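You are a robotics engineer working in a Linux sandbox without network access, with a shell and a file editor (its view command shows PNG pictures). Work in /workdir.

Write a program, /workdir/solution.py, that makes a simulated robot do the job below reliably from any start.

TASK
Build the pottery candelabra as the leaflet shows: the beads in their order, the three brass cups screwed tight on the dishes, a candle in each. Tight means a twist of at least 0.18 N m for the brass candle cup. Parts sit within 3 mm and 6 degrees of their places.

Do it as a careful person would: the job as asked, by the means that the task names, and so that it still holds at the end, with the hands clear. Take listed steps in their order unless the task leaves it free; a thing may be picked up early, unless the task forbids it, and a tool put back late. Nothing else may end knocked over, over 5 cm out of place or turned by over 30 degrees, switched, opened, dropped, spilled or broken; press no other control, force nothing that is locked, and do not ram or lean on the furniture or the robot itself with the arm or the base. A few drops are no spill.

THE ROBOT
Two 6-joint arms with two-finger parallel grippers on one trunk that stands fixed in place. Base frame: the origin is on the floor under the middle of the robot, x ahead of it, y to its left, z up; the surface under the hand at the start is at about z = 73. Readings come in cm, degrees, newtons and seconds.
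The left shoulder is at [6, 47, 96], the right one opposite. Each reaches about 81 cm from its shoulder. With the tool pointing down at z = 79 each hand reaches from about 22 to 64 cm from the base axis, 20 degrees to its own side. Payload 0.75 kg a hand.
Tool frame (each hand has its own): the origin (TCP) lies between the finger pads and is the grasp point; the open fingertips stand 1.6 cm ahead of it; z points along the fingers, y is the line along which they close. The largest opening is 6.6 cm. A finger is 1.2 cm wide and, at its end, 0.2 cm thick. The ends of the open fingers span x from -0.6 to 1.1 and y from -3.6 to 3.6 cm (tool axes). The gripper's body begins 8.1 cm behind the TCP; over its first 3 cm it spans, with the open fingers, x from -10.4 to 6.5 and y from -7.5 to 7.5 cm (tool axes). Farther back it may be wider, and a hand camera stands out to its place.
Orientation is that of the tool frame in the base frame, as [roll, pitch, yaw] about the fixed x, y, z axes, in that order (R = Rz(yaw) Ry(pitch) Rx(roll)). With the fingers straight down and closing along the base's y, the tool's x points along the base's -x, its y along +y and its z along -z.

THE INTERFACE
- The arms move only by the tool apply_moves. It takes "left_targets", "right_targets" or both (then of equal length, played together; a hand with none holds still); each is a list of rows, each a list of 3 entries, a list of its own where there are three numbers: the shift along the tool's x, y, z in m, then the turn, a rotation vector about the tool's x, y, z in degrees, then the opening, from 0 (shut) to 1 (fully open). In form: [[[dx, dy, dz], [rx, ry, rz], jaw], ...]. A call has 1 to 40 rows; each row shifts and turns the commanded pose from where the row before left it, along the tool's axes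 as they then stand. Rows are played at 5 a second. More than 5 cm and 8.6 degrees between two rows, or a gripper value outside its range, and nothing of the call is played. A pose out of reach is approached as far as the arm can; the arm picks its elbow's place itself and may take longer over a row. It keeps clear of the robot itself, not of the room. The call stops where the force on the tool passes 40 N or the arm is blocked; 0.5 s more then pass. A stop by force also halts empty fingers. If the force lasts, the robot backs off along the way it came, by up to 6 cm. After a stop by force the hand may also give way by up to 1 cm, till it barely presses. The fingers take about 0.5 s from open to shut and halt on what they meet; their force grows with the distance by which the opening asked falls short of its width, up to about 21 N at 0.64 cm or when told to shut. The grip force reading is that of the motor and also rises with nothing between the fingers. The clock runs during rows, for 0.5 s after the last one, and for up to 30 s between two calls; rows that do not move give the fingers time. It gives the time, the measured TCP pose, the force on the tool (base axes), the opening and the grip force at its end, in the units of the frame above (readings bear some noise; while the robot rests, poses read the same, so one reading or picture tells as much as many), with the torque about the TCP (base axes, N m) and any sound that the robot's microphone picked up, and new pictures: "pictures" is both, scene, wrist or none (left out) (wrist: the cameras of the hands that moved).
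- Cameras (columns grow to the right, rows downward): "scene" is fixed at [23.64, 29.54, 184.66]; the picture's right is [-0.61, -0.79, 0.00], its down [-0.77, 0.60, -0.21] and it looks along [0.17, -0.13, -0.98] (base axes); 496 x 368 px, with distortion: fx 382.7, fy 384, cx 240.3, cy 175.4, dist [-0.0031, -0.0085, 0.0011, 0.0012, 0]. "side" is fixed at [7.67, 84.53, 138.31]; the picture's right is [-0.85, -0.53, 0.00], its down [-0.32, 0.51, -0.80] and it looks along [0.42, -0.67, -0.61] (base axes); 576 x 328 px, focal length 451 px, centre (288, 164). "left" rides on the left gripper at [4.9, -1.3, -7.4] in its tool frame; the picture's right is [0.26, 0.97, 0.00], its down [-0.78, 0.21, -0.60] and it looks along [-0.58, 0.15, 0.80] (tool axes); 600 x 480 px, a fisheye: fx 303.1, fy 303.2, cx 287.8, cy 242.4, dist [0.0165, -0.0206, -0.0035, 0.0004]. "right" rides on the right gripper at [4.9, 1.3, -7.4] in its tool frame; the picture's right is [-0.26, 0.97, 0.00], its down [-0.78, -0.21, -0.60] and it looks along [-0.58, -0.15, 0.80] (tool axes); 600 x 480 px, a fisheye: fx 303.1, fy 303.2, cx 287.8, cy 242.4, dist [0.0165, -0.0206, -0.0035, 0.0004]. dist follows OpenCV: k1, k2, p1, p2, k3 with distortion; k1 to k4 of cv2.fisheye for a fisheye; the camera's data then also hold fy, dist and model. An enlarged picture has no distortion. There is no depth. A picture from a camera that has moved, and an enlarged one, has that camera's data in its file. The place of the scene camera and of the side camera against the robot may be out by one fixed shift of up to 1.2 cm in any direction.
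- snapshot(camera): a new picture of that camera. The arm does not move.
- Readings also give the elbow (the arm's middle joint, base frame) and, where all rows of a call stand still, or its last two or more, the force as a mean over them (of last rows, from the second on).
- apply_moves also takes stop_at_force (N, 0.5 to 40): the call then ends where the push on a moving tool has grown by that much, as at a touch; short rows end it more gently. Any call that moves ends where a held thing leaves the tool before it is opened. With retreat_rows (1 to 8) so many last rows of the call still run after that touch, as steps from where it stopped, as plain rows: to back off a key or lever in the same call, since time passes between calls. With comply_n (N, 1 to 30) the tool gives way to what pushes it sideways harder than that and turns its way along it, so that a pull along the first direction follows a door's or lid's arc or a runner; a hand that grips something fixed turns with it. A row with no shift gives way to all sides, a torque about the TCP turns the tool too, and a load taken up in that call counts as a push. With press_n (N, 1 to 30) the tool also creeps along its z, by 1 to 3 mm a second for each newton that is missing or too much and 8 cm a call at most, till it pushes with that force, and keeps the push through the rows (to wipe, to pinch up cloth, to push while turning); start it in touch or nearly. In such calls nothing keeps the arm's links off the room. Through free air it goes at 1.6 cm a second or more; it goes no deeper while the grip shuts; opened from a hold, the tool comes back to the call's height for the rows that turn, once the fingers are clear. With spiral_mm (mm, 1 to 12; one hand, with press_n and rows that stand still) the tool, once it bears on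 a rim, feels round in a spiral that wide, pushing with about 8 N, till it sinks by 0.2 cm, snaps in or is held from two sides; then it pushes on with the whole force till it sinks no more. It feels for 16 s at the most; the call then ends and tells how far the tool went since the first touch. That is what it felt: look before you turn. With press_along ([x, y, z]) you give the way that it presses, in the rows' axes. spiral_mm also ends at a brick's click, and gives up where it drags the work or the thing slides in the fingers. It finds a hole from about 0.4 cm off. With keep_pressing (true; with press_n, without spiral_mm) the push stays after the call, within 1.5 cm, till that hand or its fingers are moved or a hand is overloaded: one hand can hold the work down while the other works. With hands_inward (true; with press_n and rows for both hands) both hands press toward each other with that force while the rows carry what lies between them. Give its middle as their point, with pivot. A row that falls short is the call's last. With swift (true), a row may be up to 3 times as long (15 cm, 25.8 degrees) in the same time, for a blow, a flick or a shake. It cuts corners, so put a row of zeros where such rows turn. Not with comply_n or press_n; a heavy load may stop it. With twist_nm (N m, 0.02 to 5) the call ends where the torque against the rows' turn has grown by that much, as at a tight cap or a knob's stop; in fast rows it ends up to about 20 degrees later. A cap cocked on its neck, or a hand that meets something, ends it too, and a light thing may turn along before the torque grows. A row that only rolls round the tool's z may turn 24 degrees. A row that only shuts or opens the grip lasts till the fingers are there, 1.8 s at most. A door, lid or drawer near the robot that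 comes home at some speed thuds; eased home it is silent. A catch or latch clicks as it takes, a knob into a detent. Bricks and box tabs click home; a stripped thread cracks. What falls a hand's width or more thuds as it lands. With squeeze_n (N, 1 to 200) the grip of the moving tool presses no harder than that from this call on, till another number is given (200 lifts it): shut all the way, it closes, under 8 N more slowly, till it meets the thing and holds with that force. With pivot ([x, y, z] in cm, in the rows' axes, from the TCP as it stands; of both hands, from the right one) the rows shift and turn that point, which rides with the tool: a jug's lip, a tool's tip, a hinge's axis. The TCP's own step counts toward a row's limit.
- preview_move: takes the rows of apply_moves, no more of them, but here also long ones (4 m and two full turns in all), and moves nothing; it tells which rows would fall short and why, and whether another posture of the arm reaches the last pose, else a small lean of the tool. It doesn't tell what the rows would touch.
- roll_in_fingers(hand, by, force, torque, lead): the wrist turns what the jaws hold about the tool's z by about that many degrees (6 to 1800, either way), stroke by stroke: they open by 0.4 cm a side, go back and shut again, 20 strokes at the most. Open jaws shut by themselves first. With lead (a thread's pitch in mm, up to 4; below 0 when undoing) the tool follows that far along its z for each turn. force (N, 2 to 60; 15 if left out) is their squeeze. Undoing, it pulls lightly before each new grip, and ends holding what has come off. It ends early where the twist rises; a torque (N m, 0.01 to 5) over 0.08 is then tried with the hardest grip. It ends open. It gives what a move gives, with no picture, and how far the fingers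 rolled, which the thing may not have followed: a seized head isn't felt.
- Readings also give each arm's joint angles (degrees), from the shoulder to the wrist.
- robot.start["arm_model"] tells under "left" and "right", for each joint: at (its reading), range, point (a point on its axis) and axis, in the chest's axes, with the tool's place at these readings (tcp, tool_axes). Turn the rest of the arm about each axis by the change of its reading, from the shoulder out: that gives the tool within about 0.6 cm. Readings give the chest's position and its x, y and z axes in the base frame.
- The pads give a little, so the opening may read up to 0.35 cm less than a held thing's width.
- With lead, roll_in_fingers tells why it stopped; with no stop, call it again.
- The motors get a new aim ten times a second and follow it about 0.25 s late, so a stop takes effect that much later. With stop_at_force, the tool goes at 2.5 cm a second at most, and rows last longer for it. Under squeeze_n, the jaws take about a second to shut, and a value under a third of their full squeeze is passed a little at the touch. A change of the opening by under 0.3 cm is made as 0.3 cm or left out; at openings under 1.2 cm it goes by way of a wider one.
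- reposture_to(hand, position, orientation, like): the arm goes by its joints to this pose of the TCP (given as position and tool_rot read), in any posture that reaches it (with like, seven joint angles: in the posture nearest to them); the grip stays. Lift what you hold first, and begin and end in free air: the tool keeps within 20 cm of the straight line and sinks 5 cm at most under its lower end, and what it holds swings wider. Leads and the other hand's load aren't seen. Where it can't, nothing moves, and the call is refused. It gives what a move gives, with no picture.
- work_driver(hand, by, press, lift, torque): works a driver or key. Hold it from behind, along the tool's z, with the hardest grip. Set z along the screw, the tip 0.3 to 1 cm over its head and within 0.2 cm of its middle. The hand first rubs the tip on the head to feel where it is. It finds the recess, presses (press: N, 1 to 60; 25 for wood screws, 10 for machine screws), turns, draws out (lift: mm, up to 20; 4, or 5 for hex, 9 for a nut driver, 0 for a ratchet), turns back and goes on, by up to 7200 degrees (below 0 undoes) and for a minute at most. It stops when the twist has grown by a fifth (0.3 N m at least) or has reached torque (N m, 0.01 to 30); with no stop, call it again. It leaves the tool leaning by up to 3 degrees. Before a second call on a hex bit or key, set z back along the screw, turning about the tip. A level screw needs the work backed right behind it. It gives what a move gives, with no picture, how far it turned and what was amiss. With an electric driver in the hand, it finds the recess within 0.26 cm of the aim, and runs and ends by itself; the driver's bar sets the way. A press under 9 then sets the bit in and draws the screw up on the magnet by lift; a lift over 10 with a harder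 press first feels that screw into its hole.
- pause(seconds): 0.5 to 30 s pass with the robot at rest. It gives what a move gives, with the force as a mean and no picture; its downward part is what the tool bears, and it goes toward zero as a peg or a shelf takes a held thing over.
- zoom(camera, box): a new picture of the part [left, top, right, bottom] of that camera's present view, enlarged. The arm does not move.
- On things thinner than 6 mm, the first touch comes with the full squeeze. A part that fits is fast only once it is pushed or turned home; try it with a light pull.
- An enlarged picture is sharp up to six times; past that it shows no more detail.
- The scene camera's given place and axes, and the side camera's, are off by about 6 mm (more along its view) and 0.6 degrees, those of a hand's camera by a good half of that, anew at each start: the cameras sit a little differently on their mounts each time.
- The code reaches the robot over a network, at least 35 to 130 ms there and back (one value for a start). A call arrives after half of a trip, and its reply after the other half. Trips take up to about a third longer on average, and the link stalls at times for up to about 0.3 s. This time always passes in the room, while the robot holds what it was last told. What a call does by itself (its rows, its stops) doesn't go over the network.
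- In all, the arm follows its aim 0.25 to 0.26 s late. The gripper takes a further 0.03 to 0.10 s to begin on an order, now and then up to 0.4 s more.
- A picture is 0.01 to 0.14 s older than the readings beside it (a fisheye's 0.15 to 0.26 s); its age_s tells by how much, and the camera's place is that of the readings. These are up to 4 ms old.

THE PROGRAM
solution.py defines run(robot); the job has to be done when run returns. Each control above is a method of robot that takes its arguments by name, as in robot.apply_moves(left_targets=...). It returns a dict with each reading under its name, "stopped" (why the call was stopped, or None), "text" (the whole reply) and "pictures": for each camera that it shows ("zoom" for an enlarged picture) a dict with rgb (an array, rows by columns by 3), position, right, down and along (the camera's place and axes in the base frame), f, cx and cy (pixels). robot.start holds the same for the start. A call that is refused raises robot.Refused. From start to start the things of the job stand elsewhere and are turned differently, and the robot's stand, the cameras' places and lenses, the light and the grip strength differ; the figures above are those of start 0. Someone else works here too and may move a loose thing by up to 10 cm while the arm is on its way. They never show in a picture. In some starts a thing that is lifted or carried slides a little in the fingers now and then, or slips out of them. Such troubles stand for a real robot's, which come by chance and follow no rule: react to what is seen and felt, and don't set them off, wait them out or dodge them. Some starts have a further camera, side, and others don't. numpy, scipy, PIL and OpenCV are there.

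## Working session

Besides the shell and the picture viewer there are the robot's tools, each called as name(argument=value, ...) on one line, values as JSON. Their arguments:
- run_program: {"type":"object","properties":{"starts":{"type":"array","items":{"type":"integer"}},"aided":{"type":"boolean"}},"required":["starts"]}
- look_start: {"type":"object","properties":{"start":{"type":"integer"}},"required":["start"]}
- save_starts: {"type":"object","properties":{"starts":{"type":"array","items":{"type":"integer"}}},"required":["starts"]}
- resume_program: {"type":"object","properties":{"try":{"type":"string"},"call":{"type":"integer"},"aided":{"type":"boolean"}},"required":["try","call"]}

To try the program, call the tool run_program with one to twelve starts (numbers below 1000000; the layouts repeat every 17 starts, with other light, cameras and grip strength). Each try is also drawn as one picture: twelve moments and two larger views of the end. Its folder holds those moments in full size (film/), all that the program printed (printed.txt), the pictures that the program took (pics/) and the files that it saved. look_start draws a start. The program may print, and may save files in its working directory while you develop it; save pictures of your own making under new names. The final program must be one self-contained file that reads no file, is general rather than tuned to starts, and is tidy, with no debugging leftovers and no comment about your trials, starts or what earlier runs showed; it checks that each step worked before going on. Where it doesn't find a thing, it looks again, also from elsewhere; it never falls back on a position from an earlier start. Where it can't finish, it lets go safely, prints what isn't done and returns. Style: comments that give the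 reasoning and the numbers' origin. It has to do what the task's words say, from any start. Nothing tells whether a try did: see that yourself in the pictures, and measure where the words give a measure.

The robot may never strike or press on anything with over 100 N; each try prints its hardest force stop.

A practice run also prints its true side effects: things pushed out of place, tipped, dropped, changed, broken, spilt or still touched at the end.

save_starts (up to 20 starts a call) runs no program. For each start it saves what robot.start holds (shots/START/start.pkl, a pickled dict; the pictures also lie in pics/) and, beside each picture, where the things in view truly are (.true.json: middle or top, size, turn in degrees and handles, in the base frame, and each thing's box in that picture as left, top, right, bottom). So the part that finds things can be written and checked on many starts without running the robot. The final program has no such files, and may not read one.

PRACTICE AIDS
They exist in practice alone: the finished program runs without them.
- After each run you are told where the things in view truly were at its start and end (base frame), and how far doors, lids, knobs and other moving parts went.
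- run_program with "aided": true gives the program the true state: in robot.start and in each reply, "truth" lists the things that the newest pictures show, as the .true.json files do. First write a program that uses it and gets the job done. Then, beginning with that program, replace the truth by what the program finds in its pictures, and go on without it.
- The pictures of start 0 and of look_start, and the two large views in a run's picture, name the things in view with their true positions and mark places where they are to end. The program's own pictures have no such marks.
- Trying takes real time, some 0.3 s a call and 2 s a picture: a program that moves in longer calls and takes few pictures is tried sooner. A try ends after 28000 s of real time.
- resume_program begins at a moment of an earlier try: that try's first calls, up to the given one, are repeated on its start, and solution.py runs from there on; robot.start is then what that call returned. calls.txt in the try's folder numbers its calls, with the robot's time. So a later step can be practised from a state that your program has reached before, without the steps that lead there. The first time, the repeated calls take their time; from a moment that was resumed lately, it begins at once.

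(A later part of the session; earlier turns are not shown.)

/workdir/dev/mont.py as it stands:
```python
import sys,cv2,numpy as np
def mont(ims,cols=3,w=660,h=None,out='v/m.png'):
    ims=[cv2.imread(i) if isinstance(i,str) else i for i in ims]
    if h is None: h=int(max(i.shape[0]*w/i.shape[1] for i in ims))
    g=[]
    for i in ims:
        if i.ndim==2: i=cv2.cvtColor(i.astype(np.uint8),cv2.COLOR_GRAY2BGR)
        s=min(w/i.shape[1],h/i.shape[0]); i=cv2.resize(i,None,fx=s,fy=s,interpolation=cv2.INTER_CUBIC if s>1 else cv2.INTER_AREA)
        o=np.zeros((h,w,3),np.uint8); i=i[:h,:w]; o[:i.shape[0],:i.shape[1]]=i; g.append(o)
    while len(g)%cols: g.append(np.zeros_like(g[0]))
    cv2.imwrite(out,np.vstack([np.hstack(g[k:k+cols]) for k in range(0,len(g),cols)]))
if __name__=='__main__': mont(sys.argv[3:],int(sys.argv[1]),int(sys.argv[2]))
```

```bash
cd /workdir && sed -n 300,580p src/p8_job.py; cat dev/hook.py dev/mk.sh dev/replay.py dev/env.py
```

```text
        self.unsure, self.drags = True, self.drags + 1
        arm.glide(arm.inverse(p + way, np.broadcast_to(R, (30, 3, 3))), 0.8, free=False)
        # Against the plate's friction the soft joints trail by some 4 cm, so the aim goes on ahead.
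        goal = ahead = p + way[-1]
        for _ in range(6):
            left = (goal - arm.pose[0]) * [1, 1, 0]
            debug('  drag left', left, 'lead', ahead - goal, arm.reply[arm.side + '_wrist_force'])  #DEV
            path, ahead = arm.line((ahead, R), (ahead + 0.8 * left, R)), ahead + 0.8 * left
            if (norm(left) < 0.6 or norm(ahead - goal) > 7 or arm.spare(ahead, R) < 0
                    or self.room.stand_gap(arm, path).min() < 0):
                break
            arm.glide(path, 0.8, free=False)
        base.p = base.p + arm.pose[0] - p
        arm.release(3.0)
        self.withdraw(arm)

    def present(self, arm, index):
        """Hold a part just over its place.  Returns the base's pose as the hand then sees it,
        or None if that can't be done with this grip."""
        base, held = self.base, arm.held
        middle = np.array([ROD_X[index], 0, base.mouth(index, held.kind) + held.shape.half])
        for _ in range(4):
            plan, planned = self.plan.mount(arm, held, index), held.R[:, 2]
            debug('mount cost %.1f' % plan.cost, 'lean %.0f' % angle(arm.held.R[:, 2], -UP), arm.inverse(plan.p, plan.R))  #DEV
            if not plan.possible:
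                return None
            R = self.wound_back(arm, plan.p, plan.R) if held.kind == 'cup' else plan.R
            seen = base.p, base.R
            for height, go in ((HOVER, partial(self.bring, arm)),
                               (1.3, partial(arm.move, pace=1, picture=True)),
                               (0.9, partial(arm.move, pace=1))):
                R = swing(R @ held.R[:, 2], seen[1][:, 2]) @ R
                go(seen[0] + seen[1] @ (middle + height * UP) - R @ held.p, R)
                if height < 1:
                    return seen
                view = self.look_in_hand(arm)
                seen = base.sight(arm, view)
                # A dish sits just under the rod's tip, so it alone can have been knocked off.
                if (held.kind == 'cup' and index not in self.doubted
                        and self.fit_top(view, index, *seen)[0].score < 0.45):
                    self.doubted.add(index)
                    raise Trouble('the dish does not show under the cup')
                if angle(planned, held.R[:, 2]) > 3:       # it has swung in the fingers
                    break
        raise Trouble(f'the {held.kind} does not stay put in the fingers')

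    def mount(self, arm, index):
        """Put the held part on its rod, or a candle into its cup, and let go of it.

        Returns False, with the part still in the hand, if it has to be gripped another way.
        """
        base, held = self.base, arm.held
        kind, half = held.kind, held.shape.half
        try:
            for _ in range(3):
                seen = self.present(arm, index)
                if not seen:
                    return False
                axis, foot = seen[1][:, 2], held.p - half * held.R[:, 2]
                mouth = seen[0] + seen[1] @ [ROD_X[index], 0, base.mouth(index, kind)]
                # The chamfers end 0.22 cm down; a cup goes 0.4 cm before its thread bears.
                entered = arm.thread(foot, mouth, axis, 0.31 if kind == 'cup' else 0.5)
                debug('entered', entered)  #DEV
                base.loosen([0.3, 0.3, 0.03, 0.2, 0.2, 1.5])
                if entered:
                    break
                arm.move(arm.pose[0] + 2 * axis, pace=1)
            else:
                raise Trouble(f'the {kind} does not go on')
            # A cup is pressed onto its thread and a candle home; the others drop the last 0.2 cm.
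            seat = base.seat(index, kind) - half - base.mouth(index, kind)
            end = {'cup': -0.65, 'candle': seat - 0.45}.get(kind, seat + 0.2)
            arm.move(arm.pose[0] + (arm.miss(foot, mouth) @ axis + end) * axis, pace=0.8, free=False)
            debug('down', seen[1].T @ -arm.miss(foot, mouth), '%.2f' % seat, arm.reply[arm.side + '_wrist_force'])  #DEV
            if kind == 'cup':
                self.stroke(arm)
            else:
                arm.release(open_for(kind, 0.6))
                self.withdraw(arm, picture=True)
            return True
        finally:
            # One that has slipped out over the rod may be in its place all the same.
            if arm.held is None and norm((arm.pose[0] - base.rods()[index])[:2]) < 9:
                base.stacks[index].append(kind)

    # ---- the cups

    @staticmethod
    def wound_back(arm, p, R):
        """The tool's axes with the last joint turned back to the beginning of a stroke."""
        return arm.forward(np.r_[arm.inverse(p, R)[:5], -STROKE * arm.sign])[1]

    def stroke(self, arm):
        """Turn the held cup on by one stroke and let go.  Returns the twist that it reached."""
        q6 = arm.q[5]  #DEV
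        twists = [arm.roll(STROKE - arm.sign * arm.q[5], 12, twist_nm=0.12)]
        debug('stroke %.2f' % twists[0], 'turned %.1f' % (arm.sign * (arm.q[5] - q6)), arm.pose[0], arm.reply[arm.side + '_wrist_force'], arm.opening)  #DEV
        reached = 0.0
        if arm.reply['stopped'] or twists[0] > 0.15:
            # At its seat it is turned on in small steps.  The fingers slip on it from 0.2 to
            # 0.35 N m and would walk off it in a long slide, hence no more than 40 degrees.
            # One reading scatters by 0.035 N m, so three are averaged.
            while len(twists) < 17 and arm.sign * arm.q[5] < HIGHEST[5] - 3 and reached < FIRM:
                twists.append(arm.roll(2.5, 3))
                if len(twists) > 3:
                    reached = max(reached, np.mean(twists[-3:]) - WRIST_FRICTION)
            debug('  steps', np.array(twists), 'reached %.3f' % reached)  #DEV
        # The fingers open under load: to take the strain off first might twist the cup back.
        arm.held = None
        arm.grip(open_for('cup', 0.5))
        return reached

    def tighten(self, index):
        """Screw down the cup that sits on a rod, stroke by stroke, until it is tight."""
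        base, held = self.base, gripped('cup', 0)
        stack = base.stacks[index]
        stack.pop()
        plans = [self.plan.mount(arm, held, index) for arm in self.arms]
        stack.append('cup')
        plan = min(plans, key=lambda plan: plan.cost + 100 * plan.arm.parked)
        arm = plan.arm
        if not plan.possible:
            raise Trouble('no hand can get at the cup from above')
        if norm(arm.pose[0] - plan.p) > 2:
            self.use(arm)
            arm.jaw = open_for('cup', 1.0) / FULL_OPENING
            p = base.p + base.R @ (base.top(index) + 5 * UP)
            self.bring(arm, p, self.wound_back(arm, p, plan.R), picture=False)
        for _ in range(10):
            arm.roll(-STROKE - arm.sign * arm.q[5], 24)
            arm.follow([], picture=True, free=False)
            fit, high, axis = self.look_at_top(arm, index)
            if fit.score < 0.45:
                return False
            R = swing(arm.pose[1][:, 2], -axis) @ arm.pose[1]
            arm.move(fit.p - R @ held.p, R, pace=0.8)
            arm.settle(held.p, fit.p, axis, 0.07)
            self.close_on(arm, 2 * held.shape.radius, 'cup')
            arm.move(arm.pose[0] - 0.1 * axis, pace=1, free=False)
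            twist = self.stroke(arm)
            base.loosen([0.1, 0.1, 0.02, 0.1, 0.1, 2.0])
            if twist > TIGHT + 0.025:
                self.withdraw(arm, picture=True)
                return True
        raise Trouble('the cup does not come tight')

    # ---- the steps; each tells whether it is done, and is repeated until it is

    def place_base(self):
        """Bring the base to where it stands firm and every rod can be reached from above."""
        if self.surveyed is not None:
            self.use(min(self.arms, key=lambda arm: norm(arm.shoulder - self.base.p)))
        near = self.plan.distances(self.base.rods()).min(0).max() < UPRIGHT_REACH + 1.5
        # It turns as it is pulled, and may end up on the mat's edge after all.
        if near and self.drags >= (1 if angle(self.base.R[:, 2], UP) < 1.5 else 2):
            return True
        shift, in_way, plan = self.plan.drag()
        debug('drag', shift, [t.kind for t in in_way], plan.arm.side, 'cost %.1f' % plan.cost)  #DEV
        if norm(shift) < 2:
            return True
        if in_way:
            self.set_down(self.fetch(in_way[:1], None), shift=shift)
        elif not self.use(plan.arm):
            self.drag(plan, shift)
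        return False

    def add(self, index, level):
        """Do one of the leaflet's steps on one rod."""
        kind, stack = LEAFLET[level][index], self.base.stacks[index]
        recheck = kind == 'cup' and len(stack) == level and index in self.doubted
        if (recheck or len(stack) < level) and not self.add(index, level - 1):
            return False
        if len(stack) == level:
            if not self.any_promising(kind):
                self.look_around(kind)
            things = self.loose(kind)
            blocker = self.plan.blocker(things, index)
            if blocker:
                self.set_down(self.fetch([blocker], None))
                return False
            arm = self.fetch(things, index)
            if not self.mount(arm, index):
                self.set_down(arm, index)
                return False
        if kind == 'cup' and not self.tighten(index) or not self.sits(index):
            stack.pop()
            raise Trouble(f'the {kind} is not on its rod')
        return True

    def sits(self, index):
        """Whether the top part of a stack is really there, looking from several sides if need be."""
        base = self.base
        kind = base.stacks[index][-1]
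        point = base.p + base.R @ base.top(index)
        arms = [arm for arm in self.arms if not arm.parked and norm(arm.pose[0] - point) < 12]
        misses = 0
        for attempt in range(5):
            if attempt or not arms:
                plan = self.plan.viewpoint(point, attempt)
                self.use(plan.arm)
                self.bring(plan.arm, plan.p, plan.R)
                arms = [plan.arm]
            try:
                fit, high, _ = self.look_at_top(arms[0], index)
            except Trouble:                                # too little of the base showed
                continue
            if fit.score > 0.5:
                if abs(high) > 0.3:
                    print(f'The {kind} on rod {index + 1} seems to sit {high:.1f} cm high.')
                return True
            misses += 1
        if misses < 3:
            raise Trouble('the base is not where it was expected')
        return False

    def recover(self):
        """After trouble: put down what is held, get the hands clear and look at the table anew."""
        for arm in self.arms:
            if arm.held:
                arm.grip(0)
            if arm.held and arm.opening > 2 * arm.held.shape.radius - 0.8:
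                self.set_down(arm)
            elif not arm.parked and arm.jaw < 0.1:
                arm.release(max(arm.opening + 1, 3))
        self.survey()

    def insist(self, task, step, *arguments):
        """Repeat a step until it is done, recovering from trouble in between."""
        debug('=====', task)  #DEV
        self.plan.variety, self.plan.failures, reason = 0.0, [], 'it takes too many moves'
        for _ in range(12):
            try:
                if self.unsure:
                    self.recover()
                if step(*arguments):
                    return
            except (Trouble, self.robot.Refused) as trouble:
                debug('TROUBLE', trouble)  #DEV
                self.unsure, reason = True, trouble
                self.plan.variety += 1.5
        raise Trouble(f'could not {task}: {reason}')

    def finish(self):
        """Let go safely and take the hands away."""
        for arm in self.arms:
            for _ in range(3):
                try:
                    if arm.held:
                        self.set_down(arm)
                    if arm.jaw < 0.1:
                        arm.release(arm.opening + 1.5)
                    self.park(arm)
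                except (Trouble, self.robot.Refused) as trouble:
                    print(f'The {arm.side} hand was held up: {trouble}.')


def run(robot):
    robot = Log(robot)  #DEV
    job = Job(robot)
    try:
        job.insist('bring the base within reach', job.place_base)
        for level, kinds in enumerate(LEAFLET):
            for index in (0, 2, 1):
                job.insist(f'put a {kinds[index]} on rod {index + 1}', job.add, index, level)
                checkpoint(job)  #DEV
        for index in (0, 2):         # the hands have passed these since they were last seen
            job.insist(f'keep the candle on rod {index + 1}', job.add, index, len(LEAFLET) - 1)
        print('The candelabra is built.')
    except Trouble as trouble:
        print(f'Not finished: {trouble}.  The steps after that are not done either.')
    job.finish()
import pickle as _pickle, time as _time, os as _os
np.set_printoptions(precision=2, suppress=True, linewidth=200)
_LOG = []; _N = [0]; _T = [0.0]; _F = []
def debug(*a):
    if not _F: _F.append(open('debug.txt', 'w') if _os.environ.get('DEVOUT') is None else __import__('sys').stdout)
    print('[%d %.0fs]' % (_N[0], _T[0]), *a, file=_F[0], flush=True)
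def overlay(view, *fits):
    im = view.rgb[..., ::-1].copy(); im[view.mask > 0] = im[view.mask > 0] * 0.6 + 30
    for f in fits:
        for q, g in zip(getattr(f, 'pixels', []), getattr(f, 'found', [])):
            cv2.circle(im, (int(q[0] * 16), int(q[1] * 16)), 11, (0, 255, 0) if g > .35 else (255, 0, 255), -1, cv2.LINE_AA, 4)
    return im
def show(tag, view, *fits):
    if _os.environ.get('DEVOUT') is None: cv2.imwrite('ov_%04d_%s.jpg' % (_N[0], tag), overlay(view, *fits), [1, 92])
def show_survey(S, room):
    if _os.environ.get('DEVOUT') is not None: return
    im = S.colour[..., ::-1].astype(np.uint8).copy()
    for m, c in ((S.mat, (255, 255, 0)), (S.cloth, (0, 255, 255)), (S.leaflet, (255, 0, 255))): cv2.drawContours(im, cv2.findContours(m, cv2.RETR_LIST, cv2.CHAIN_APPROX_NONE)[0], -1, c, 1)
    for t in room.things:
        r, c = S.shown_at(t.p - room.shift).astype(int); cv2.putText(im, '%s %.2f' % (t.kind[:4], t.score), (int(c) - 20, int(r) - 12), 0, .4, (255, 255, 255), 1, cv2.LINE_AA); cv2.circle(im, (int(c), int(r)), 2, (0, 255, 0), -1)
    cv2.imwrite('ov_%04d_survey.jpg' % _N[0], im, [1, 92])
class Log:
    def __init__(s, robot): s.r = robot; s.start = robot.start; s.Refused = robot.Refused; s.f = open('calls.pkl', 'wb'); _pickle.dump(dict(call='start', args={}, reply=s.strip(robot.start)), s.f)
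    def strip(s, r):
        d = {a: b for a, b in r.items() if a != 'pictures'}
        d['pictures'] = {c: {a: b for a, b in p.items() if a != 'rgb'} for c, p in r.get('pictures', {}).items()}
        for c, p in r.get('pictures', {}).items():
            fn = 'im_%04d_%s.png' % (_N[0], c); cv2.imwrite(fn, p['rgb'][..., ::-1]); d['pictures'][c]['file'] = fn
        return d
    def __getattr__(s, name):
        f = getattr(s.r, name)
        def g(**k):
            t = _time.time(); r = f(**k); _N[0] += 1; _T[0] = r.get('time_s', _T[0])
            _pickle.dump(dict(call=name, args=k, reply=s.strip(r), wall=_time.time() - t), s.f); s.f.flush()
            return r
        return g
import io as _io, base64 as _b64, zlib as _zlib
class _P(_pickle.Pickler):
    def persistent_id(s, o):
        if isinstance(o, Log): return ('robot', 0)
        if isinstance(o, type) and globals().get(o.__name__) is o: return ('class', o.__name__)
        if isinstance(o, Turned):
            for k, v in SHAPES.items():
                if v is o: return ('shape', k)
        if isinstance(o, (View, Fit)): return ('none', 0)
        if isinstance(o, np.ndarray) and o.nbytes > 1e6: return ('maps', np.packbits(o < 0))
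def _maps(k):
    class S: pass
    S.regions = tuple(np.moveaxis(np.unpackbits(k).reshape(MAP_SIZE + (3,)), -1, 0))
    return Room(S, [], None).maps
def checkpoint(state):
    with open('state_%04d.pkl' % _N[0], 'wb') as f: _P(f).dump(state)
    debug('checkpoint')
def restore(blob, robot):
    class U(_pickle.Unpickler):
        def persistent_load(s, i): return {'robot': lambda k: robot, 'class': lambda k: globals()[k], 'shape': lambda k: SHAPES[k], 'none': lambda k: None, 'maps': _maps}[i[0]](i[1])
    return U(_io.BytesIO(_zlib.decompress(_b64.b64decode(blob)))).load()
#!/bin/bash
# mk.sh [experiment.py [state.pkl]]
cd /workdir
cat src/p*.py dev/hook.py > solution.py
[ -n "$2" ] && python -c "import sys,zlib,base64;print('STATE=%r'%base64.b64encode(zlib.compress(open('$2','rb').read())))" >> solution.py
[ -n "$1" ] && cat $1 >> solution.py
python -m py_compile solution.py
# helpers to rebuild views of earlier runs (exec after env.py)
import re, zlib, base64
def job_at(run, n):
    st=sorted(glob.glob(run+'/state_*.pkl')); ns=[int(s[-8:-4]) for s in st]
    k=min(range(len(ns)), key=lambda i: abs(ns[i]-n)+ (0 if ns[i]>=n else 60))
    job=restore(base64.b64encode(zlib.compress(open(st[k],'rb').read())), None)
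    prev=[s for s,m in zip(st,ns) if m<=n]
    if prev: job.base.stacks=restore(base64.b64encode(zlib.compress(open(prev[-1],'rb').read())), None).base.stacks
    else: job.base.stacks=[[],[],[]]
    return job
def view_at(job, C, n):
    c=C[n]; side=[k for k in c['reply']['pictures'] if k in('left','right')][0]
    arm=job.arms[side=='right']; arm.note(c['reply'])
    return arm, arm.view(withrgb(c['reply']['pictures'][side]))
def vec(s): return np.array([float(x) for x in s.split()])
def lines(run, pat):
    for l in open(run+'/debug.txt'):
        m=re.match(r'\[(\d+) \d+s\] '+pat, l)
        if m: yield int(m.group(1)), l, [vec(x) for x in re.findall(r'\[([-0-9. e]+)\]', l)]
import os, sys, glob, pickle, json, time
os.environ['DEVOUT']='1'; sys.path.insert(0,'/workdir/dev')
for _f in sorted(glob.glob('/workdir/src/p*.py'))+['/workdir/dev/hook.py']: exec(compile(open(_f).read(),_f,'exec'))
from mont import mont
from data import load, pic
class Fake:
    def __init__(s,start): s.start=start
def calls(run):
    out=[]; f=open(run+'/calls.pkl','rb')
    while True:
        try: l=pickle.load(f)
        except EOFError: return out
        for p in l['reply']['pictures'].values(): p['path']=run+'/'+p['file']
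        out.append(l)
def withrgb(p): p=dict(p); p['rgb']=cv2.imread(p['path'])[...,::-1].copy(); return p
```

```bash
cd /workdir && ls; ls runs 2>/dev/null | tail; ls dev; cat dev/t20.py; cat dev/t23.py; cat dev/t30.py
```

```text
__pycache__
dev
pics
runs
shots
solution.py
src
start0
v
024_start207
024_start212
024_start213
024_start214
024_start215
024_start216
024_start217
024_start218
024_start219
024_start220
cal.pkl
crop.py
data.py
e1.py
e10.py
e2.py
e3.py
e4.py
e5.py
e6.py
e7.py
e8.py
e9.py
env.py
exp_common.py
hook.py
lagdata.py
lib0.py
loc.pkl
mk.sh
mont.py
mosaics.pkl
obs.pkl
refine.py
replay.py
shapefit.py
src_022
sub.py
sv_1.pkl
sv_14.pkl
sv_16.pkl
sv_17.pkl
sv_22.pkl
sv_26.pkl
sv_29.pkl
sv_30.pkl
sv_32.pkl
sv_7.pkl
sv_8.pkl
t1.py
t10.py
t11.py
t12.py
t13.py
t14.py
t15.py
t16.py
t17.py
t18.py
t19.py
t2.py
t20.py
t21.py
t22.py
t23.py
t24.py
t25.py
t26.py
t27.py
t28.py
t29.py
t3.py
t30.py
t4.py
t5.py
t6.py
t7.py
t8.py
t9.py
top.pkl
vis0.py
x1.py
x2.py
x3.py
# planner dry run on surveyed layouts
__name__='x'
exec(open('dev/t18.py').read())
import pickle
class Tiles2(Tiles):
    def __init__(s,run):
        s.t=[withrgb(c['reply']['pictures']['zoom']) for c in calls(run) if c['call']=='zoom'][:9]; s.start={'pictures':{'scene':{'rgb':np.zeros((368,496,3))}}}
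def dry(s):
    fn='dev/sv_%d.pkl'%s
    if not os.path.exists(fn):
        r=Tiles2(sorted(glob.glob('runs/*_start%d'%s))[-1])
        S=Survey(overhead_tiles(r)); B=S.find_base(); th=S.find_things(BARE_BASE,*B)
        pickle.dump((S.mat,S.cloth,S.leaflet,B,[(t.kind,t.p,t.R,t.score) for t in th]),open(fn,'wb'))
    class S: pass
    S.mat,S.cloth,S.leaflet,B,th=pickle.load(open(fn,'rb')); th=[Thing(*t) for t in th]; S.regions=(S.mat,S.cloth,S.leaflet)
    off=np.r_[json.load(open(f'shots/{s%17}/pics/000_scene.true.json'))['things'][0]['centre'][:2]-B[0][:2],0]; B=(B[0]+off,B[1])
    robot=Fake(pickle.load(open('shots/0/start.pkl','rb'))); arms=[Arm(robot,h) for h in ('left','right')]
    base=Base(arms,*B); P=Planner(arms); room=P.room=Room(S,th,base); room.slide(off); out=[]
    def go(arm,p,R): arm.read=arm.inverse(p,R); arm.parked=False; arms[1-arms.index(arm)].parked=True
    def fetch(things,index):
        pl=P.grasp(things,index)
        if not pl.possible: raise Trouble('no grasp')
        go(pl.arm,pl.p,pl.R); pl.arm.held=pl.held; room.things.remove(pl.thing); out.append('%s:%s(%.0f,%.0f)L%.0f c%.0f'%(pl.arm.side[0],pl.thing.kind,*pl.thing.p[:2],angle(pl.held.R[:,2],-UP),pl.cost)); return pl.arm
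    def down(arm,index=None,shift=None):
        pl=P.set_down(arm,index,shift)
        if not pl.possible: raise Trouble('no spot')
        h=arm.held; room.things.append(Thing(h.kind,pl.p+pl.R@h.p,pl.R@h.R,1)); arm.held=None; out.append('-> (%.0f,%.0f)%s c%.0f'%(*room.things[-1].p[:2],'L'*int(room.things[-1].R[2,2]<.5),pl.cost))
    t0=time.time()
    try:
        for k in range(8):
            shift,way,pl=P.drag(); out.append('drag %s+%s yaw %.0f %s c%.0f'%(base.p[:2],shift[:2],base.yaw,pl.arm.side,pl.cost))
            if not way: break
            down(fetch(way[:1],None),shift=shift)
        base.p=base.p+shift; base.p[2]=room.floor(base.p)+1.83
        for kinds in LEAFLET:
            out.append('\n  ')
            for i in (0,2,1):
                for k in range(6):
                    bl=P.blocker([t for t in room.things if t.kind==kinds[i]],i)
                    if bl: out.append('BLOCK'); down(fetch([bl],None)); continue
                    arm=fetch([t for t in room.things if t.kind==kinds[i]],i); pl=P.mount(arm,arm.held,i)
                    if pl.possible: base.stacks[i].append(kinds[i]); arm.held=None; out.append('m%.0f |'%pl.cost); break
                    down(arm,i)
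                else: raise Trouble('loops')
    except Trouble as e:
        out.append('TROUBLE %s'%e)
        for t in room.things[:0]:
            for arm in arms:
                for lean in (50,55,60,65,70,75):
                    h=gripped(t.kind,lean); R=leaning(arm.bearing(t.p),lean); p=t.p-R@h.p
                    print(t.kind,t.p,arm.side,lean,'spare %.1f'%arm.spare(p,R),room.arm_gaps(arm,arm.inverse(p,R),4,[t]))
    print(s,'%.0fs'%(time.time()-t0),' '.join(out))
for s in sys.argv[1:]: dry(int(s))
exec(open('dev/env.py').read()); exec(open('dev/replay.py').read())
D=[]
for run in sorted(glob.glob('runs/02[124]_start*')):
    if not glob.glob(run+'/state*'): continue
    C=calls(run)
    for n,l,v in lines(run,'locate '):
        kind=l.split()[3]
        job=job_at(run,n)
        try: arm,view=view_at(job,C,n)
        except Exception as e: print(run,n,e); continue
        D.append(dict(side=arm.side,q=arm.q,run=run,n=n,kind=kind,p=v[0],prior=v[0]-v[1],axis=v[2],score=v[3][0],floor=float(job.room.floor(v[0])),eye=view.eye,axes=view.axes,pic=C[n]['reply']['pictures'][arm.side],mask=np.packbits(view.mask>0),base=(job.base.p,job.base.R,job.base.stacks)))
pickle.dump(D,open('dev/loc.pkl','wb'))
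for kind in SHAPES:
    d=[x for x in D if x['kind']==kind and abs(x['axis'][2])>.98]
    h=np.array([x['p'][2]-x['floor']-SHAPES[kind].half for x in d])
    print(kind,len(d),'dz pct',np.percentile(h,[0,5,25,50,75,95,100]),'score',np.percentile([x['score'] for x in d],[0,5,50]))
exec(open('dev/env.py').read())
D=pickle.load(open('dev/loc.pkl','rb'))
def mkview(d):
    v=View(withrgb(d['pic']),d['eye'],d['axes']); v.mask=np.unpackbits(d['mask']).reshape(v.mask.shape); return v
for d in D:
    if d['run'].endswith('218') and d['kind']=='cup':
        v=mkview(d); model=alone(SHAPES['cup']); fits=[]
        for up in (-1,-.5,0,.5,1,1.5):
            p=np.r_[d['prior'][:2],d['floor']+1.48+up]
            for place in search(v,model,p,np.eye(3),80):
                ray=place-v.eye; q=v.eye+ray*np.clip((p-v.eye)[2]/ray[2],.8,1.2)
                fits.append(Fit(v,model,(q,np.eye(3)),belief([2,2,.3],4),(8,5,3,2,1.5,1.5),(p,np.eye(3))))
        f=best(fits); print(d['n'],d['side'],'was %.2f'%d['score'],d['p'],'now %.2f'%f.score,f.p,f.R[:,2],d['q'])
import collections
for run in sorted(set(d['run'] for d in D)):
    for side in ('left','right'):
        e=[d['p'][2]-d['floor']-SHAPES[d['kind']].half for d in D if d['run']==run and d['side']==side and abs(d['axis'][2])>.99]
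        if e: print(run[5:],side,len(e),'mean %.2f sd %.2f min %.2f max %.2f'%(np.mean(e),np.std(e),min(e),max(e)))
```

```bash
cd /workdir && for s in 206 207 213 214 215 216 217 219 220; do echo == $s; grep -n TROUBLE runs/024_start$s/debug.txt | cut -c1-150; done; echo; grep -v "  follow" runs/024_start220/debug.txt | awk -F'[][ ]' '$2>=325 && $2<=372' | cut -c1-260
```

```text
== 206
== 207
249:[131 229s] TROUBLE no hand can get at one
260:[144 248s] TROUBLE no hand can get at one
271:[157 268s] TROUBLE no hand can get at one
282:[170 286s] TROUBLE no hand can get at one
293:[183 305s] TROUBLE no hand can get at one
== 213
== 214
== 215
== 216
== 217
138:[98 159s] TROUBLE the diamond is no longer where it was
== 219
387:[192 340s] TROUBLE the disc is no longer where it was
== 220
180:[98 185s] TROUBLE the ball does not stay put in the fingers
697:[338 623s] TROUBLE the dish is no longer where it was
708:[351 646s] TROUBLE the dish is not where it was seen

[325 601s]     thread [0.01 0.04 0.44] 0 [-0.1, -0.6, 1.2]
[326 602s]     thread [-0.    0.03  0.21] 0 [0.3, -0.1, 1.1]
[327 603s]     thread [-0.03 -0.01  0.  ] 0 [1.3, -0.5, 0.9]
[328 604s]     thread [-0.08 -0.   -0.2 ] 0 [0.5, -0.1, 0.6]
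[329 605s]     thread [-0.08  0.02 -0.49] 0 [0.3, 0.2, 1.2]
[330 605s]     thread [-0.08  0.01 -0.76] 0 [-0.4, 0.5, 0.8]
[330 605s] entered True
[331 606s] down [ 0.1   0.02 -1.14] -1.35 [0.2, 0.6, 1.1]
[334 611s] sight left score 0.66 len 123 doubt 0.35 [ 0.01  0.01  0.03 -0.16 -0.13  0.05]
[334 611s] top dish 0.71 len 54 [0.03 0.05 0.02] tilt 0.8
[334 611s] checkpoint
[334 611s] ===== put a dish on rod 3
[334 611s] grasp right dish [ 59.29 -32.4   74.49] cost 2.0 lean 25 [15.33 42.02 90.59 -0.   22.39  0.  ]
[337 620s] locate dish 0.67 len 53 [ 60.2  -31.13  74.99] [0.91 1.28 0.5 ] axis [-0.02  0.    1.  ] [0.67 0.48 0.46 0.45 0.44 0.43]
[337 620s] grasp right dish [ 60.2  -31.13  74.99] cost 0.6 lean 25 [16.46 42.83 88.04 -0.87 23.05  0.78]
[338 623s] near 0.09 [ 0.01 -0.08 -0.01]
[338 623s] TROUBLE the dish is no longer where it was
[349 628s] base in map 0.54 72
[349 628s] survey [32.3   6.34 74.83] ['dish 44 -37 0.86', 'dish 67 -26 0.85', 'cup 65 38 0.76', 'cup 44 -30 0.76', 'candle 53 -20 0.69', 'cup 43 -24 0.69', 'candle 55 36 0.64', 'candle 55 8 0.61']
[349 628s] grasp right dish [ 67.19 -25.71  74.49] cost 0.0 lean 30 [19.19 56.25 62.76 -0.   30.99  0.  ]
[350 640s] sight right score 0.72 len 183 doubt 1.52 [-0.91 -4.07  0.33 -0.06 -0.5   1.12]
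[350 640s] offset [-0.09  0.09  0.  ] base [31.3   2.4  75.16] [   0.47   -0.35 -106.88]
[350 640s] grasp right dish [ 67.19 -25.71  74.49] cost -0.5 lean 25 [ 16.21  60.55  52.13  13.52  44.89 -30.7 ]
[351 646s] locate dish 0.50 len 54 [ 66.83 -25.87  75.31] [-0.36 -0.16  0.83] axis [-0.06  0.07  1.  ] [0.5  0.49 0.48 0.47 0.46 0.39]
[351 646s] TROUBLE the dish is not where it was seen
[362 651s] base in map 0.53 72
[362 651s] survey [32.3   6.34 74.83] ['dish 44 -37 0.86', 'dish 67 -26 0.85', 'cup 44 -30 0.77', 'cup 65 38 0.76', 'candle 53 -20 0.68', 'cup 43 -24 0.68', 'candle 55 36 0.63', 'candle 55 8 0.62']
[362 651s] grasp right dish [ 44.45 -36.76  74.53] cost 3.2 lean 20 [  7.57  26.72 121.21  39.74  23.17 -82.97]
[363 664s] sight right score 0.70 len 184 doubt 1.52 [-0.92 -4.09  0.3  -0.14 -0.48  1.17]
[363 664s] offset [-0.09  0.09  0.  ] base [31.3   2.37 75.13] [   0.4    -0.42 -106.83]
[363 664s] grasp right dish [ 44.45 -36.76  74.53] cost 2.3 lean 15 [ 21.78  28.83 114.88 -25.92  32.99  88.31]
[364 670s] locate dish 0.66 len 54 [ 44.31 -36.9   74.8 ] [-0.15 -0.14  0.27] axis [-0.01  0.    1.  ] [0.66 0.51 0.47 0.47 0.44 0.42]
[364 670s] grasp right dish [ 44.31 -36.9   74.8 ] cost 2.6 lean 20 [ 24.34  28.27 117.06 -36.91  32.68 100.62]
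[365 673s] near 0.77 [ 0.01 -0.    0.02]
[366 674s] settle 0.01
[367 675s] settle 0.11
[368 676s] at grasp [-0.04  0.03 -0.03]
[369 677s] gap 5.63 28.0
[370 679s] in hand dish 0.78 [ 0.33 -0.    1.16] [-0.01 -0.   -0.14] turn [ 0.12 -0.19 -0.05] gap 5.63
[370 679s] mount cost 1.0 lean 20 [ 60.82  19.71 110.97  -0.53  28.68   0.45]
[371 684s] in hand dish 0.70 [0.34 0.   1.17] [0.01 0.   0.  ] turn [-0.05 -0.03  0.02] gap 5.63
[371 684s] sight right score 0.72 len 142 doubt 0.25 [-0.01 -0.09 -0.08 -0.2  -0.08 -0.21]
[372 687s] in hand dish 0.69 [ 0.34 -0.    1.17] [-0. -0.  0.] turn [-0.03 -0.02  0.01] gap 5.63
[372 687s] sight right score 0.73 len 138 doubt 0.22 [ 0.01 -0.06 -0.04 -0.18 -0.07 -0.03]
```

```bash
cd /workdir && grep -v "  follow" runs/024_start220/debug.txt | awk -F'[][ ]' '$2>=76 && $2<=112' | cut -c1-220; echo; grep -v "  follow" runs/024_start217/debug.txt | awk -F'[][ ]' '$2>=85 && $2<=112' | cut -c1-220; echo;  grep -v "  follow" runs/024_start219/debug.txt | awk -F'[][ ]' '$2>=183 && $2<=208' | cut -c1-220
```

```text
[76 133s]     thread [-0.07 -0.03  0.36] 0 [-0.9, -0.3, 0.3]
[77 134s]     thread [-0.03 -0.01  0.22] 0 [-0.2, 1.0, 1.0]
[78 135s]     thread [0.02 0.07 0.07] 0 [-0.1, 0.4, 1.4]
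[79 135s]     thread [ 0.01  0.03 -0.19] 0 [-0.1, 0.3, 0.3]
[80 136s]     thread [ 0.06  0.11 -0.39] 0 [0.1, 0.8, 0.7]
[81 137s]     thread [ 0.08  0.08 -0.62] 0 [0.0, 0.2, 0.9]
[81 137s] entered True
[82 140s] down [-0.13  0.07 -8.15] -8.35 [0.0, 0.4, 1.3]
[85 144s] sight right score 0.81 len 151 doubt 0.35 [-0.01  0.08  0.04  0.12  0.03 -0.12]
[85 144s] top diamond 0.74 len 48 [-0.03  0.    0.02] tilt 0.4
[85 144s] checkpoint
[85 144s] ===== put a ball on rod 2
[85 144s] grasp left ball [63.45 11.16 75.49] cost -1.9 lean 35 [ 27.9   62.12  51.41  23.33  36.17 -39.27]
[88 154s] locate ball 0.82 len 22 [63.09 10.82 75.33] [-0.36 -0.34 -0.16] axis [ 0.   -0.02  1.  ] [0.82 0.68 0.66 0.66 0.65 0.65]
[88 154s] grasp left ball [63.09 10.82 75.33] cost -2.7 lean 35 [ 28.52  62.25  51.14  21.79  36.64 -38.07]
[89 157s] near 0.86 [ 0.01 -0.02  0.05]
[90 158s] settle 0.04
[91 159s] settle 0.06
[92 160s] at grasp [-0.09 -0.01 -0.02]
[93 161s] gap 3.64 28.0
[94 163s] in hand ball 0.79 [0.19 0.03 0.84] [-0.02  0.03 -0.04] turn [-0.27 -1.    0.19] gap 3.64
[94 163s] mount cost 1.5 lean 34 [ 72.78  41.84  91.37 -48.63  45.87 107.21]
[95 167s] in hand ball 0.66 [0.22 0.04 0.95] [0.03 0.04 0.11] turn [ 0.54  4.11 -0.41] gap 3.64
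[95 167s] sight left score 0.81 len 124 doubt 0.23 [0.23 0.06 0.08 0.32 0.16 0.2 ]
[95 167s] mount cost 1.5 lean 38 [ 74.37  42.74  91.24 -53.52  48.24 111.92]
[96 169s] in hand ball 0.69 [0.24 0.03 0.91] [ 0.02  0.03 -0.04] turn [ 0.63 20.35 -0.4 ] gap 3.64
[96 169s] sight left score 0.80 len 108 doubt 0.20 [0.05 0.07 0.01 0.19 0.11 0.1 ]
[96 169s] mount cost 20.2 lean 59 [  42.47   68.57   48.59   50.18   96.08 -128.31]
[97 177s] in hand ball 0.78 [0.26 0.02 0.82] [ 0.02  0.02 -0.09] turn [  0.15 -25.32  -1.05] gap 3.64
[97 177s] sight left score 0.80 len 83 doubt 0.21 [-0.15 -0.15  0.08 -0.4   0.26  0.12]
[97 177s] mount cost 1.5 lean 34 [ 72.8   42.85  88.44 -45.09  48.94 102.91]
[98 185s] in hand ball 0.71 [0.29 0.03 0.89] [0.03 0.03 0.07] turn [ 0.51 25.08  0.61] gap 3.64
[98 185s] sight left score 0.82 len 120 doubt 0.18 [ 0.09  0.02  0.02  0.06 -0.03  0.09]
[98 185s] TROUBLE the ball does not stay put in the fingers
[99 187s] set down left ball [42.  27.  75.5] [0. 0. 1.] cost 3.8
[100 190s] in hand ball 0.70 [0.28 0.01 0.93] [-0.01  0.01  0.04] turn [-0.01  0.46  0.05] gap 3.65

[85 135s]     thread [-0.05 -0.02  0.35] 1 [0.0, 1.6, 1.1]
[86 136s]     thread [-0.   -0.04  0.16] 1 [1.3, 0.3, -0.1]
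[87 137s]     thread [0.02 0.03 0.01] 1 [-0.4, 0.0, 1.0]
[88 138s]     thread [ 0.01  0.04 -0.22] 1 [0.0, -0.1, 0.4]
[89 138s]     thread [ 0.    0.06 -0.45] 1 [-0.7, -0.2, 0.4]
[90 139s]     thread [ 0.    0.08 -0.82] 1 [-1.0, -0.4, 0.6]
[90 139s] entered True
[91 142s] down [ 0.02 -0.03 -8.22] -8.35 [-1.7, -1.1, 0.8]
[94 147s] sight right score 0.93 len 63 doubt 0.35 [ 0.02 -0.04  0.02  0.11 -0.12  0.18]
[94 147s] top diamond 0.77 len 48 [-0.   -0.06  0.04] tilt 0.4
[94 147s] checkpoint
[94 147s] ===== put a diamond on rod 3
[94 147s] grasp left diamond [45.66 24.13 75.11] cost 4.3 lean 30 [ 42.71  38.57  99.68 -43.13  46.51 114.44]
[97 156s] locate diamond 0.77 len 47 [46.37 24.03 75.12] [ 0.71 -0.1   0.01] axis [-0.01  0.    1.  ] [0.77 0.74 0.73 0.41 0.41 0.4 ]
[97 156s] grasp left diamond [46.37 24.03 75.12] cost 3.3 lean 30 [ 42.28  39.24  98.35 -43.34  46.7  114.41]
[98 159s] near 0.12 [ 0.06 -0.08  0.1 ]
[98 159s] TROUBLE the diamond is no longer where it was
[109 164s] base in map 0.80 165
[109 164s] survey [ 34.7  -10.9   74.98] ['dish 54 37 0.90', 'dish 53 -29 0.88', 'candle 72 34 0.85', 'disc 60 25 0.84', 'cup 59 -35 0.84', 'dish 53 -46 0.84', 'cup 64 44 0.83L', 'ball 69 18 0.83', 'candle 60 -14 0.83', 
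[109 164s] grasp left diamond [44.99 16.77 75.13] cost 4.2 lean 30 [ 32.78  34.45 108.67  53.34  15.27 -74.34]
[110 175s] sight left score 0.81 len 161 doubt 1.52 [ 0.11  0.14 -0.12  0.12 -0.3  -0.17]
[110 175s] offset [ 0.22 -0.52  0.  ] base [ 34.32 -10.95  75.25] [ -3.37  -0.72 163.92]
[110 175s] grasp left diamond [44.99 16.77 75.13] cost 3.9 lean 25 [ 35.71  34.42 106.2   19.09  15.69 -29.4 ]
[111 179s] locate diamond 0.78 len 48 [44.82 16.73 75.07] [-0.17 -0.04 -0.06] axis [ 0.01 -0.    1.  ] [0.78 0.74 0.45 0.43 0.39 0.38]
[111 179s] grasp left diamond [44.82 16.73 75.07] cost 3.6 lean 25 [ 37.92  34.29 106.46   0.17  14.75  -0.17]
[112 183s] near 0.79 [ 0.07 -0.02 -0.  ]

[183 321s]     thread [ 0.01 -0.01 -0.36] 0 [-0.3, -1.0, 1.3]
[184 321s]     thread [ 0.02 -0.05 -0.7 ] 0 [0.5, -0.6, 0.8]
[184 321s] entered True
[185 324s] down [ 0.09  0.07 -7.62] -7.75 [0.2, -1.1, 0.7]
[188 328s] sight left score 0.74 len 117 doubt 0.34 [-0.01  0.    0.05  0.05  0.03  0.09]
[188 328s] top disc 0.73 len 24 [0.07 0.01 0.03] tilt 1.5
[188 328s] checkpoint
[188 328s] ===== put a disc on rod 1
[188 328s] grasp right disc [ 59.55 -21.84  74.51] cost 1.9 lean 25 [25.17 48.02 78.33 -0.   28.65  0.  ]
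[191 337s] locate disc 0.84 len 25 [ 60.09 -22.03  74.35] [ 0.54 -0.19 -0.15] axis [0.03 0.01 1.  ] [0.84 0.52 0.51 0.42 0.41 0.4 ]
[191 337s] grasp right disc [ 60.09 -22.03  74.35] cost 1.3 lean 25 [24.73 49.64 74.66  0.31 32.58 -0.26]
[192 340s] near 0.08 [0.03 0.02 0.1 ]
[192 340s] TROUBLE the disc is no longer where it was
[203 345s] base in map 0.72 78
[203 345s] survey [30.33 -1.7  74.83] ['dish 24 -32 0.90', 'dish 57 18 0.87', 'dish 52 -38 0.85', 'barrel 44 28 0.83', 'cup 65 13 0.82', 'cup 61 -43 0.82', 'cup 43 -49 0.80', 'candle 69 -22 0.80', 'candle 51 29 0.78', 'c
[203 345s] grasp right disc [ 62.38 -13.95  74.74] cost -0.9 lean 30 [ 28.52  57.62  59.72  10.69  33.66 -19.24]
[204 353s] sight right score 0.79 len 177 doubt 1.52 [-0.02 -0.06 -0.06 -0.33 -0.15  0.07]
[204 353s] offset [0.55 1.35 0.  ] base [30.51 -0.88 74.63] [  -0.22   -0.43 -102.  ]
[204 353s] grasp right disc [ 62.38 -13.95  74.74] cost -1.7 lean 25 [ 28.86  60.61  51.82   7.08  43.24 -15.63]
[205 358s] locate disc 0.82 len 25 [ 62.37 -13.89  74.37] [-0.01  0.06 -0.37] axis [0.02 0.02 1.  ] [0.82 0.56 0.54 0.54 0.48 0.38]
[205 358s] grasp right disc [ 62.37 -13.89  74.37] cost -0.4 lean 25 [30.51 61.96 49.3  -0.37 45.43  0.24]
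[206 360s] near 0.95 [-0.03 -0.08  0.02]
[207 361s] settle 0.12
[208 362s] settle 0.01
```

```bash
cd /workdir && R=runs/024_start220; cat dev/crop.py | head -20; python - <<'E'
import cv2, numpy as np
R='runs/024_start220/'
ims=[]
for n in (94,95,96,97,98):
    a=cv2.imread(R+'ov_%04d_hand.jpg'%n); b=cv2.imread(R+'im_%04d_left.png'%n)
    ims.append(np.vstack([cv2.resize(x[150:330,210:390],None,fx=2,fy=2,interpolation=cv2.INTER_CUBIC) for x in (a,b)]))
cv2.imwrite('v/m.png',np.hstack(ims))
E
```

```text
import sys,cv2,numpy as np
sys.path.insert(0,'dev')
from mont import mont
# crop.py cols x0 y0 x1 y1 files...
cols=int(sys.argv[1]); x0,y0,x1,y1=map(int,sys.argv[2:6])
mont([cv2.imread(f)[y0:y1,x0:x1] for f in sys.argv[6:]],cols,1500//cols)
```

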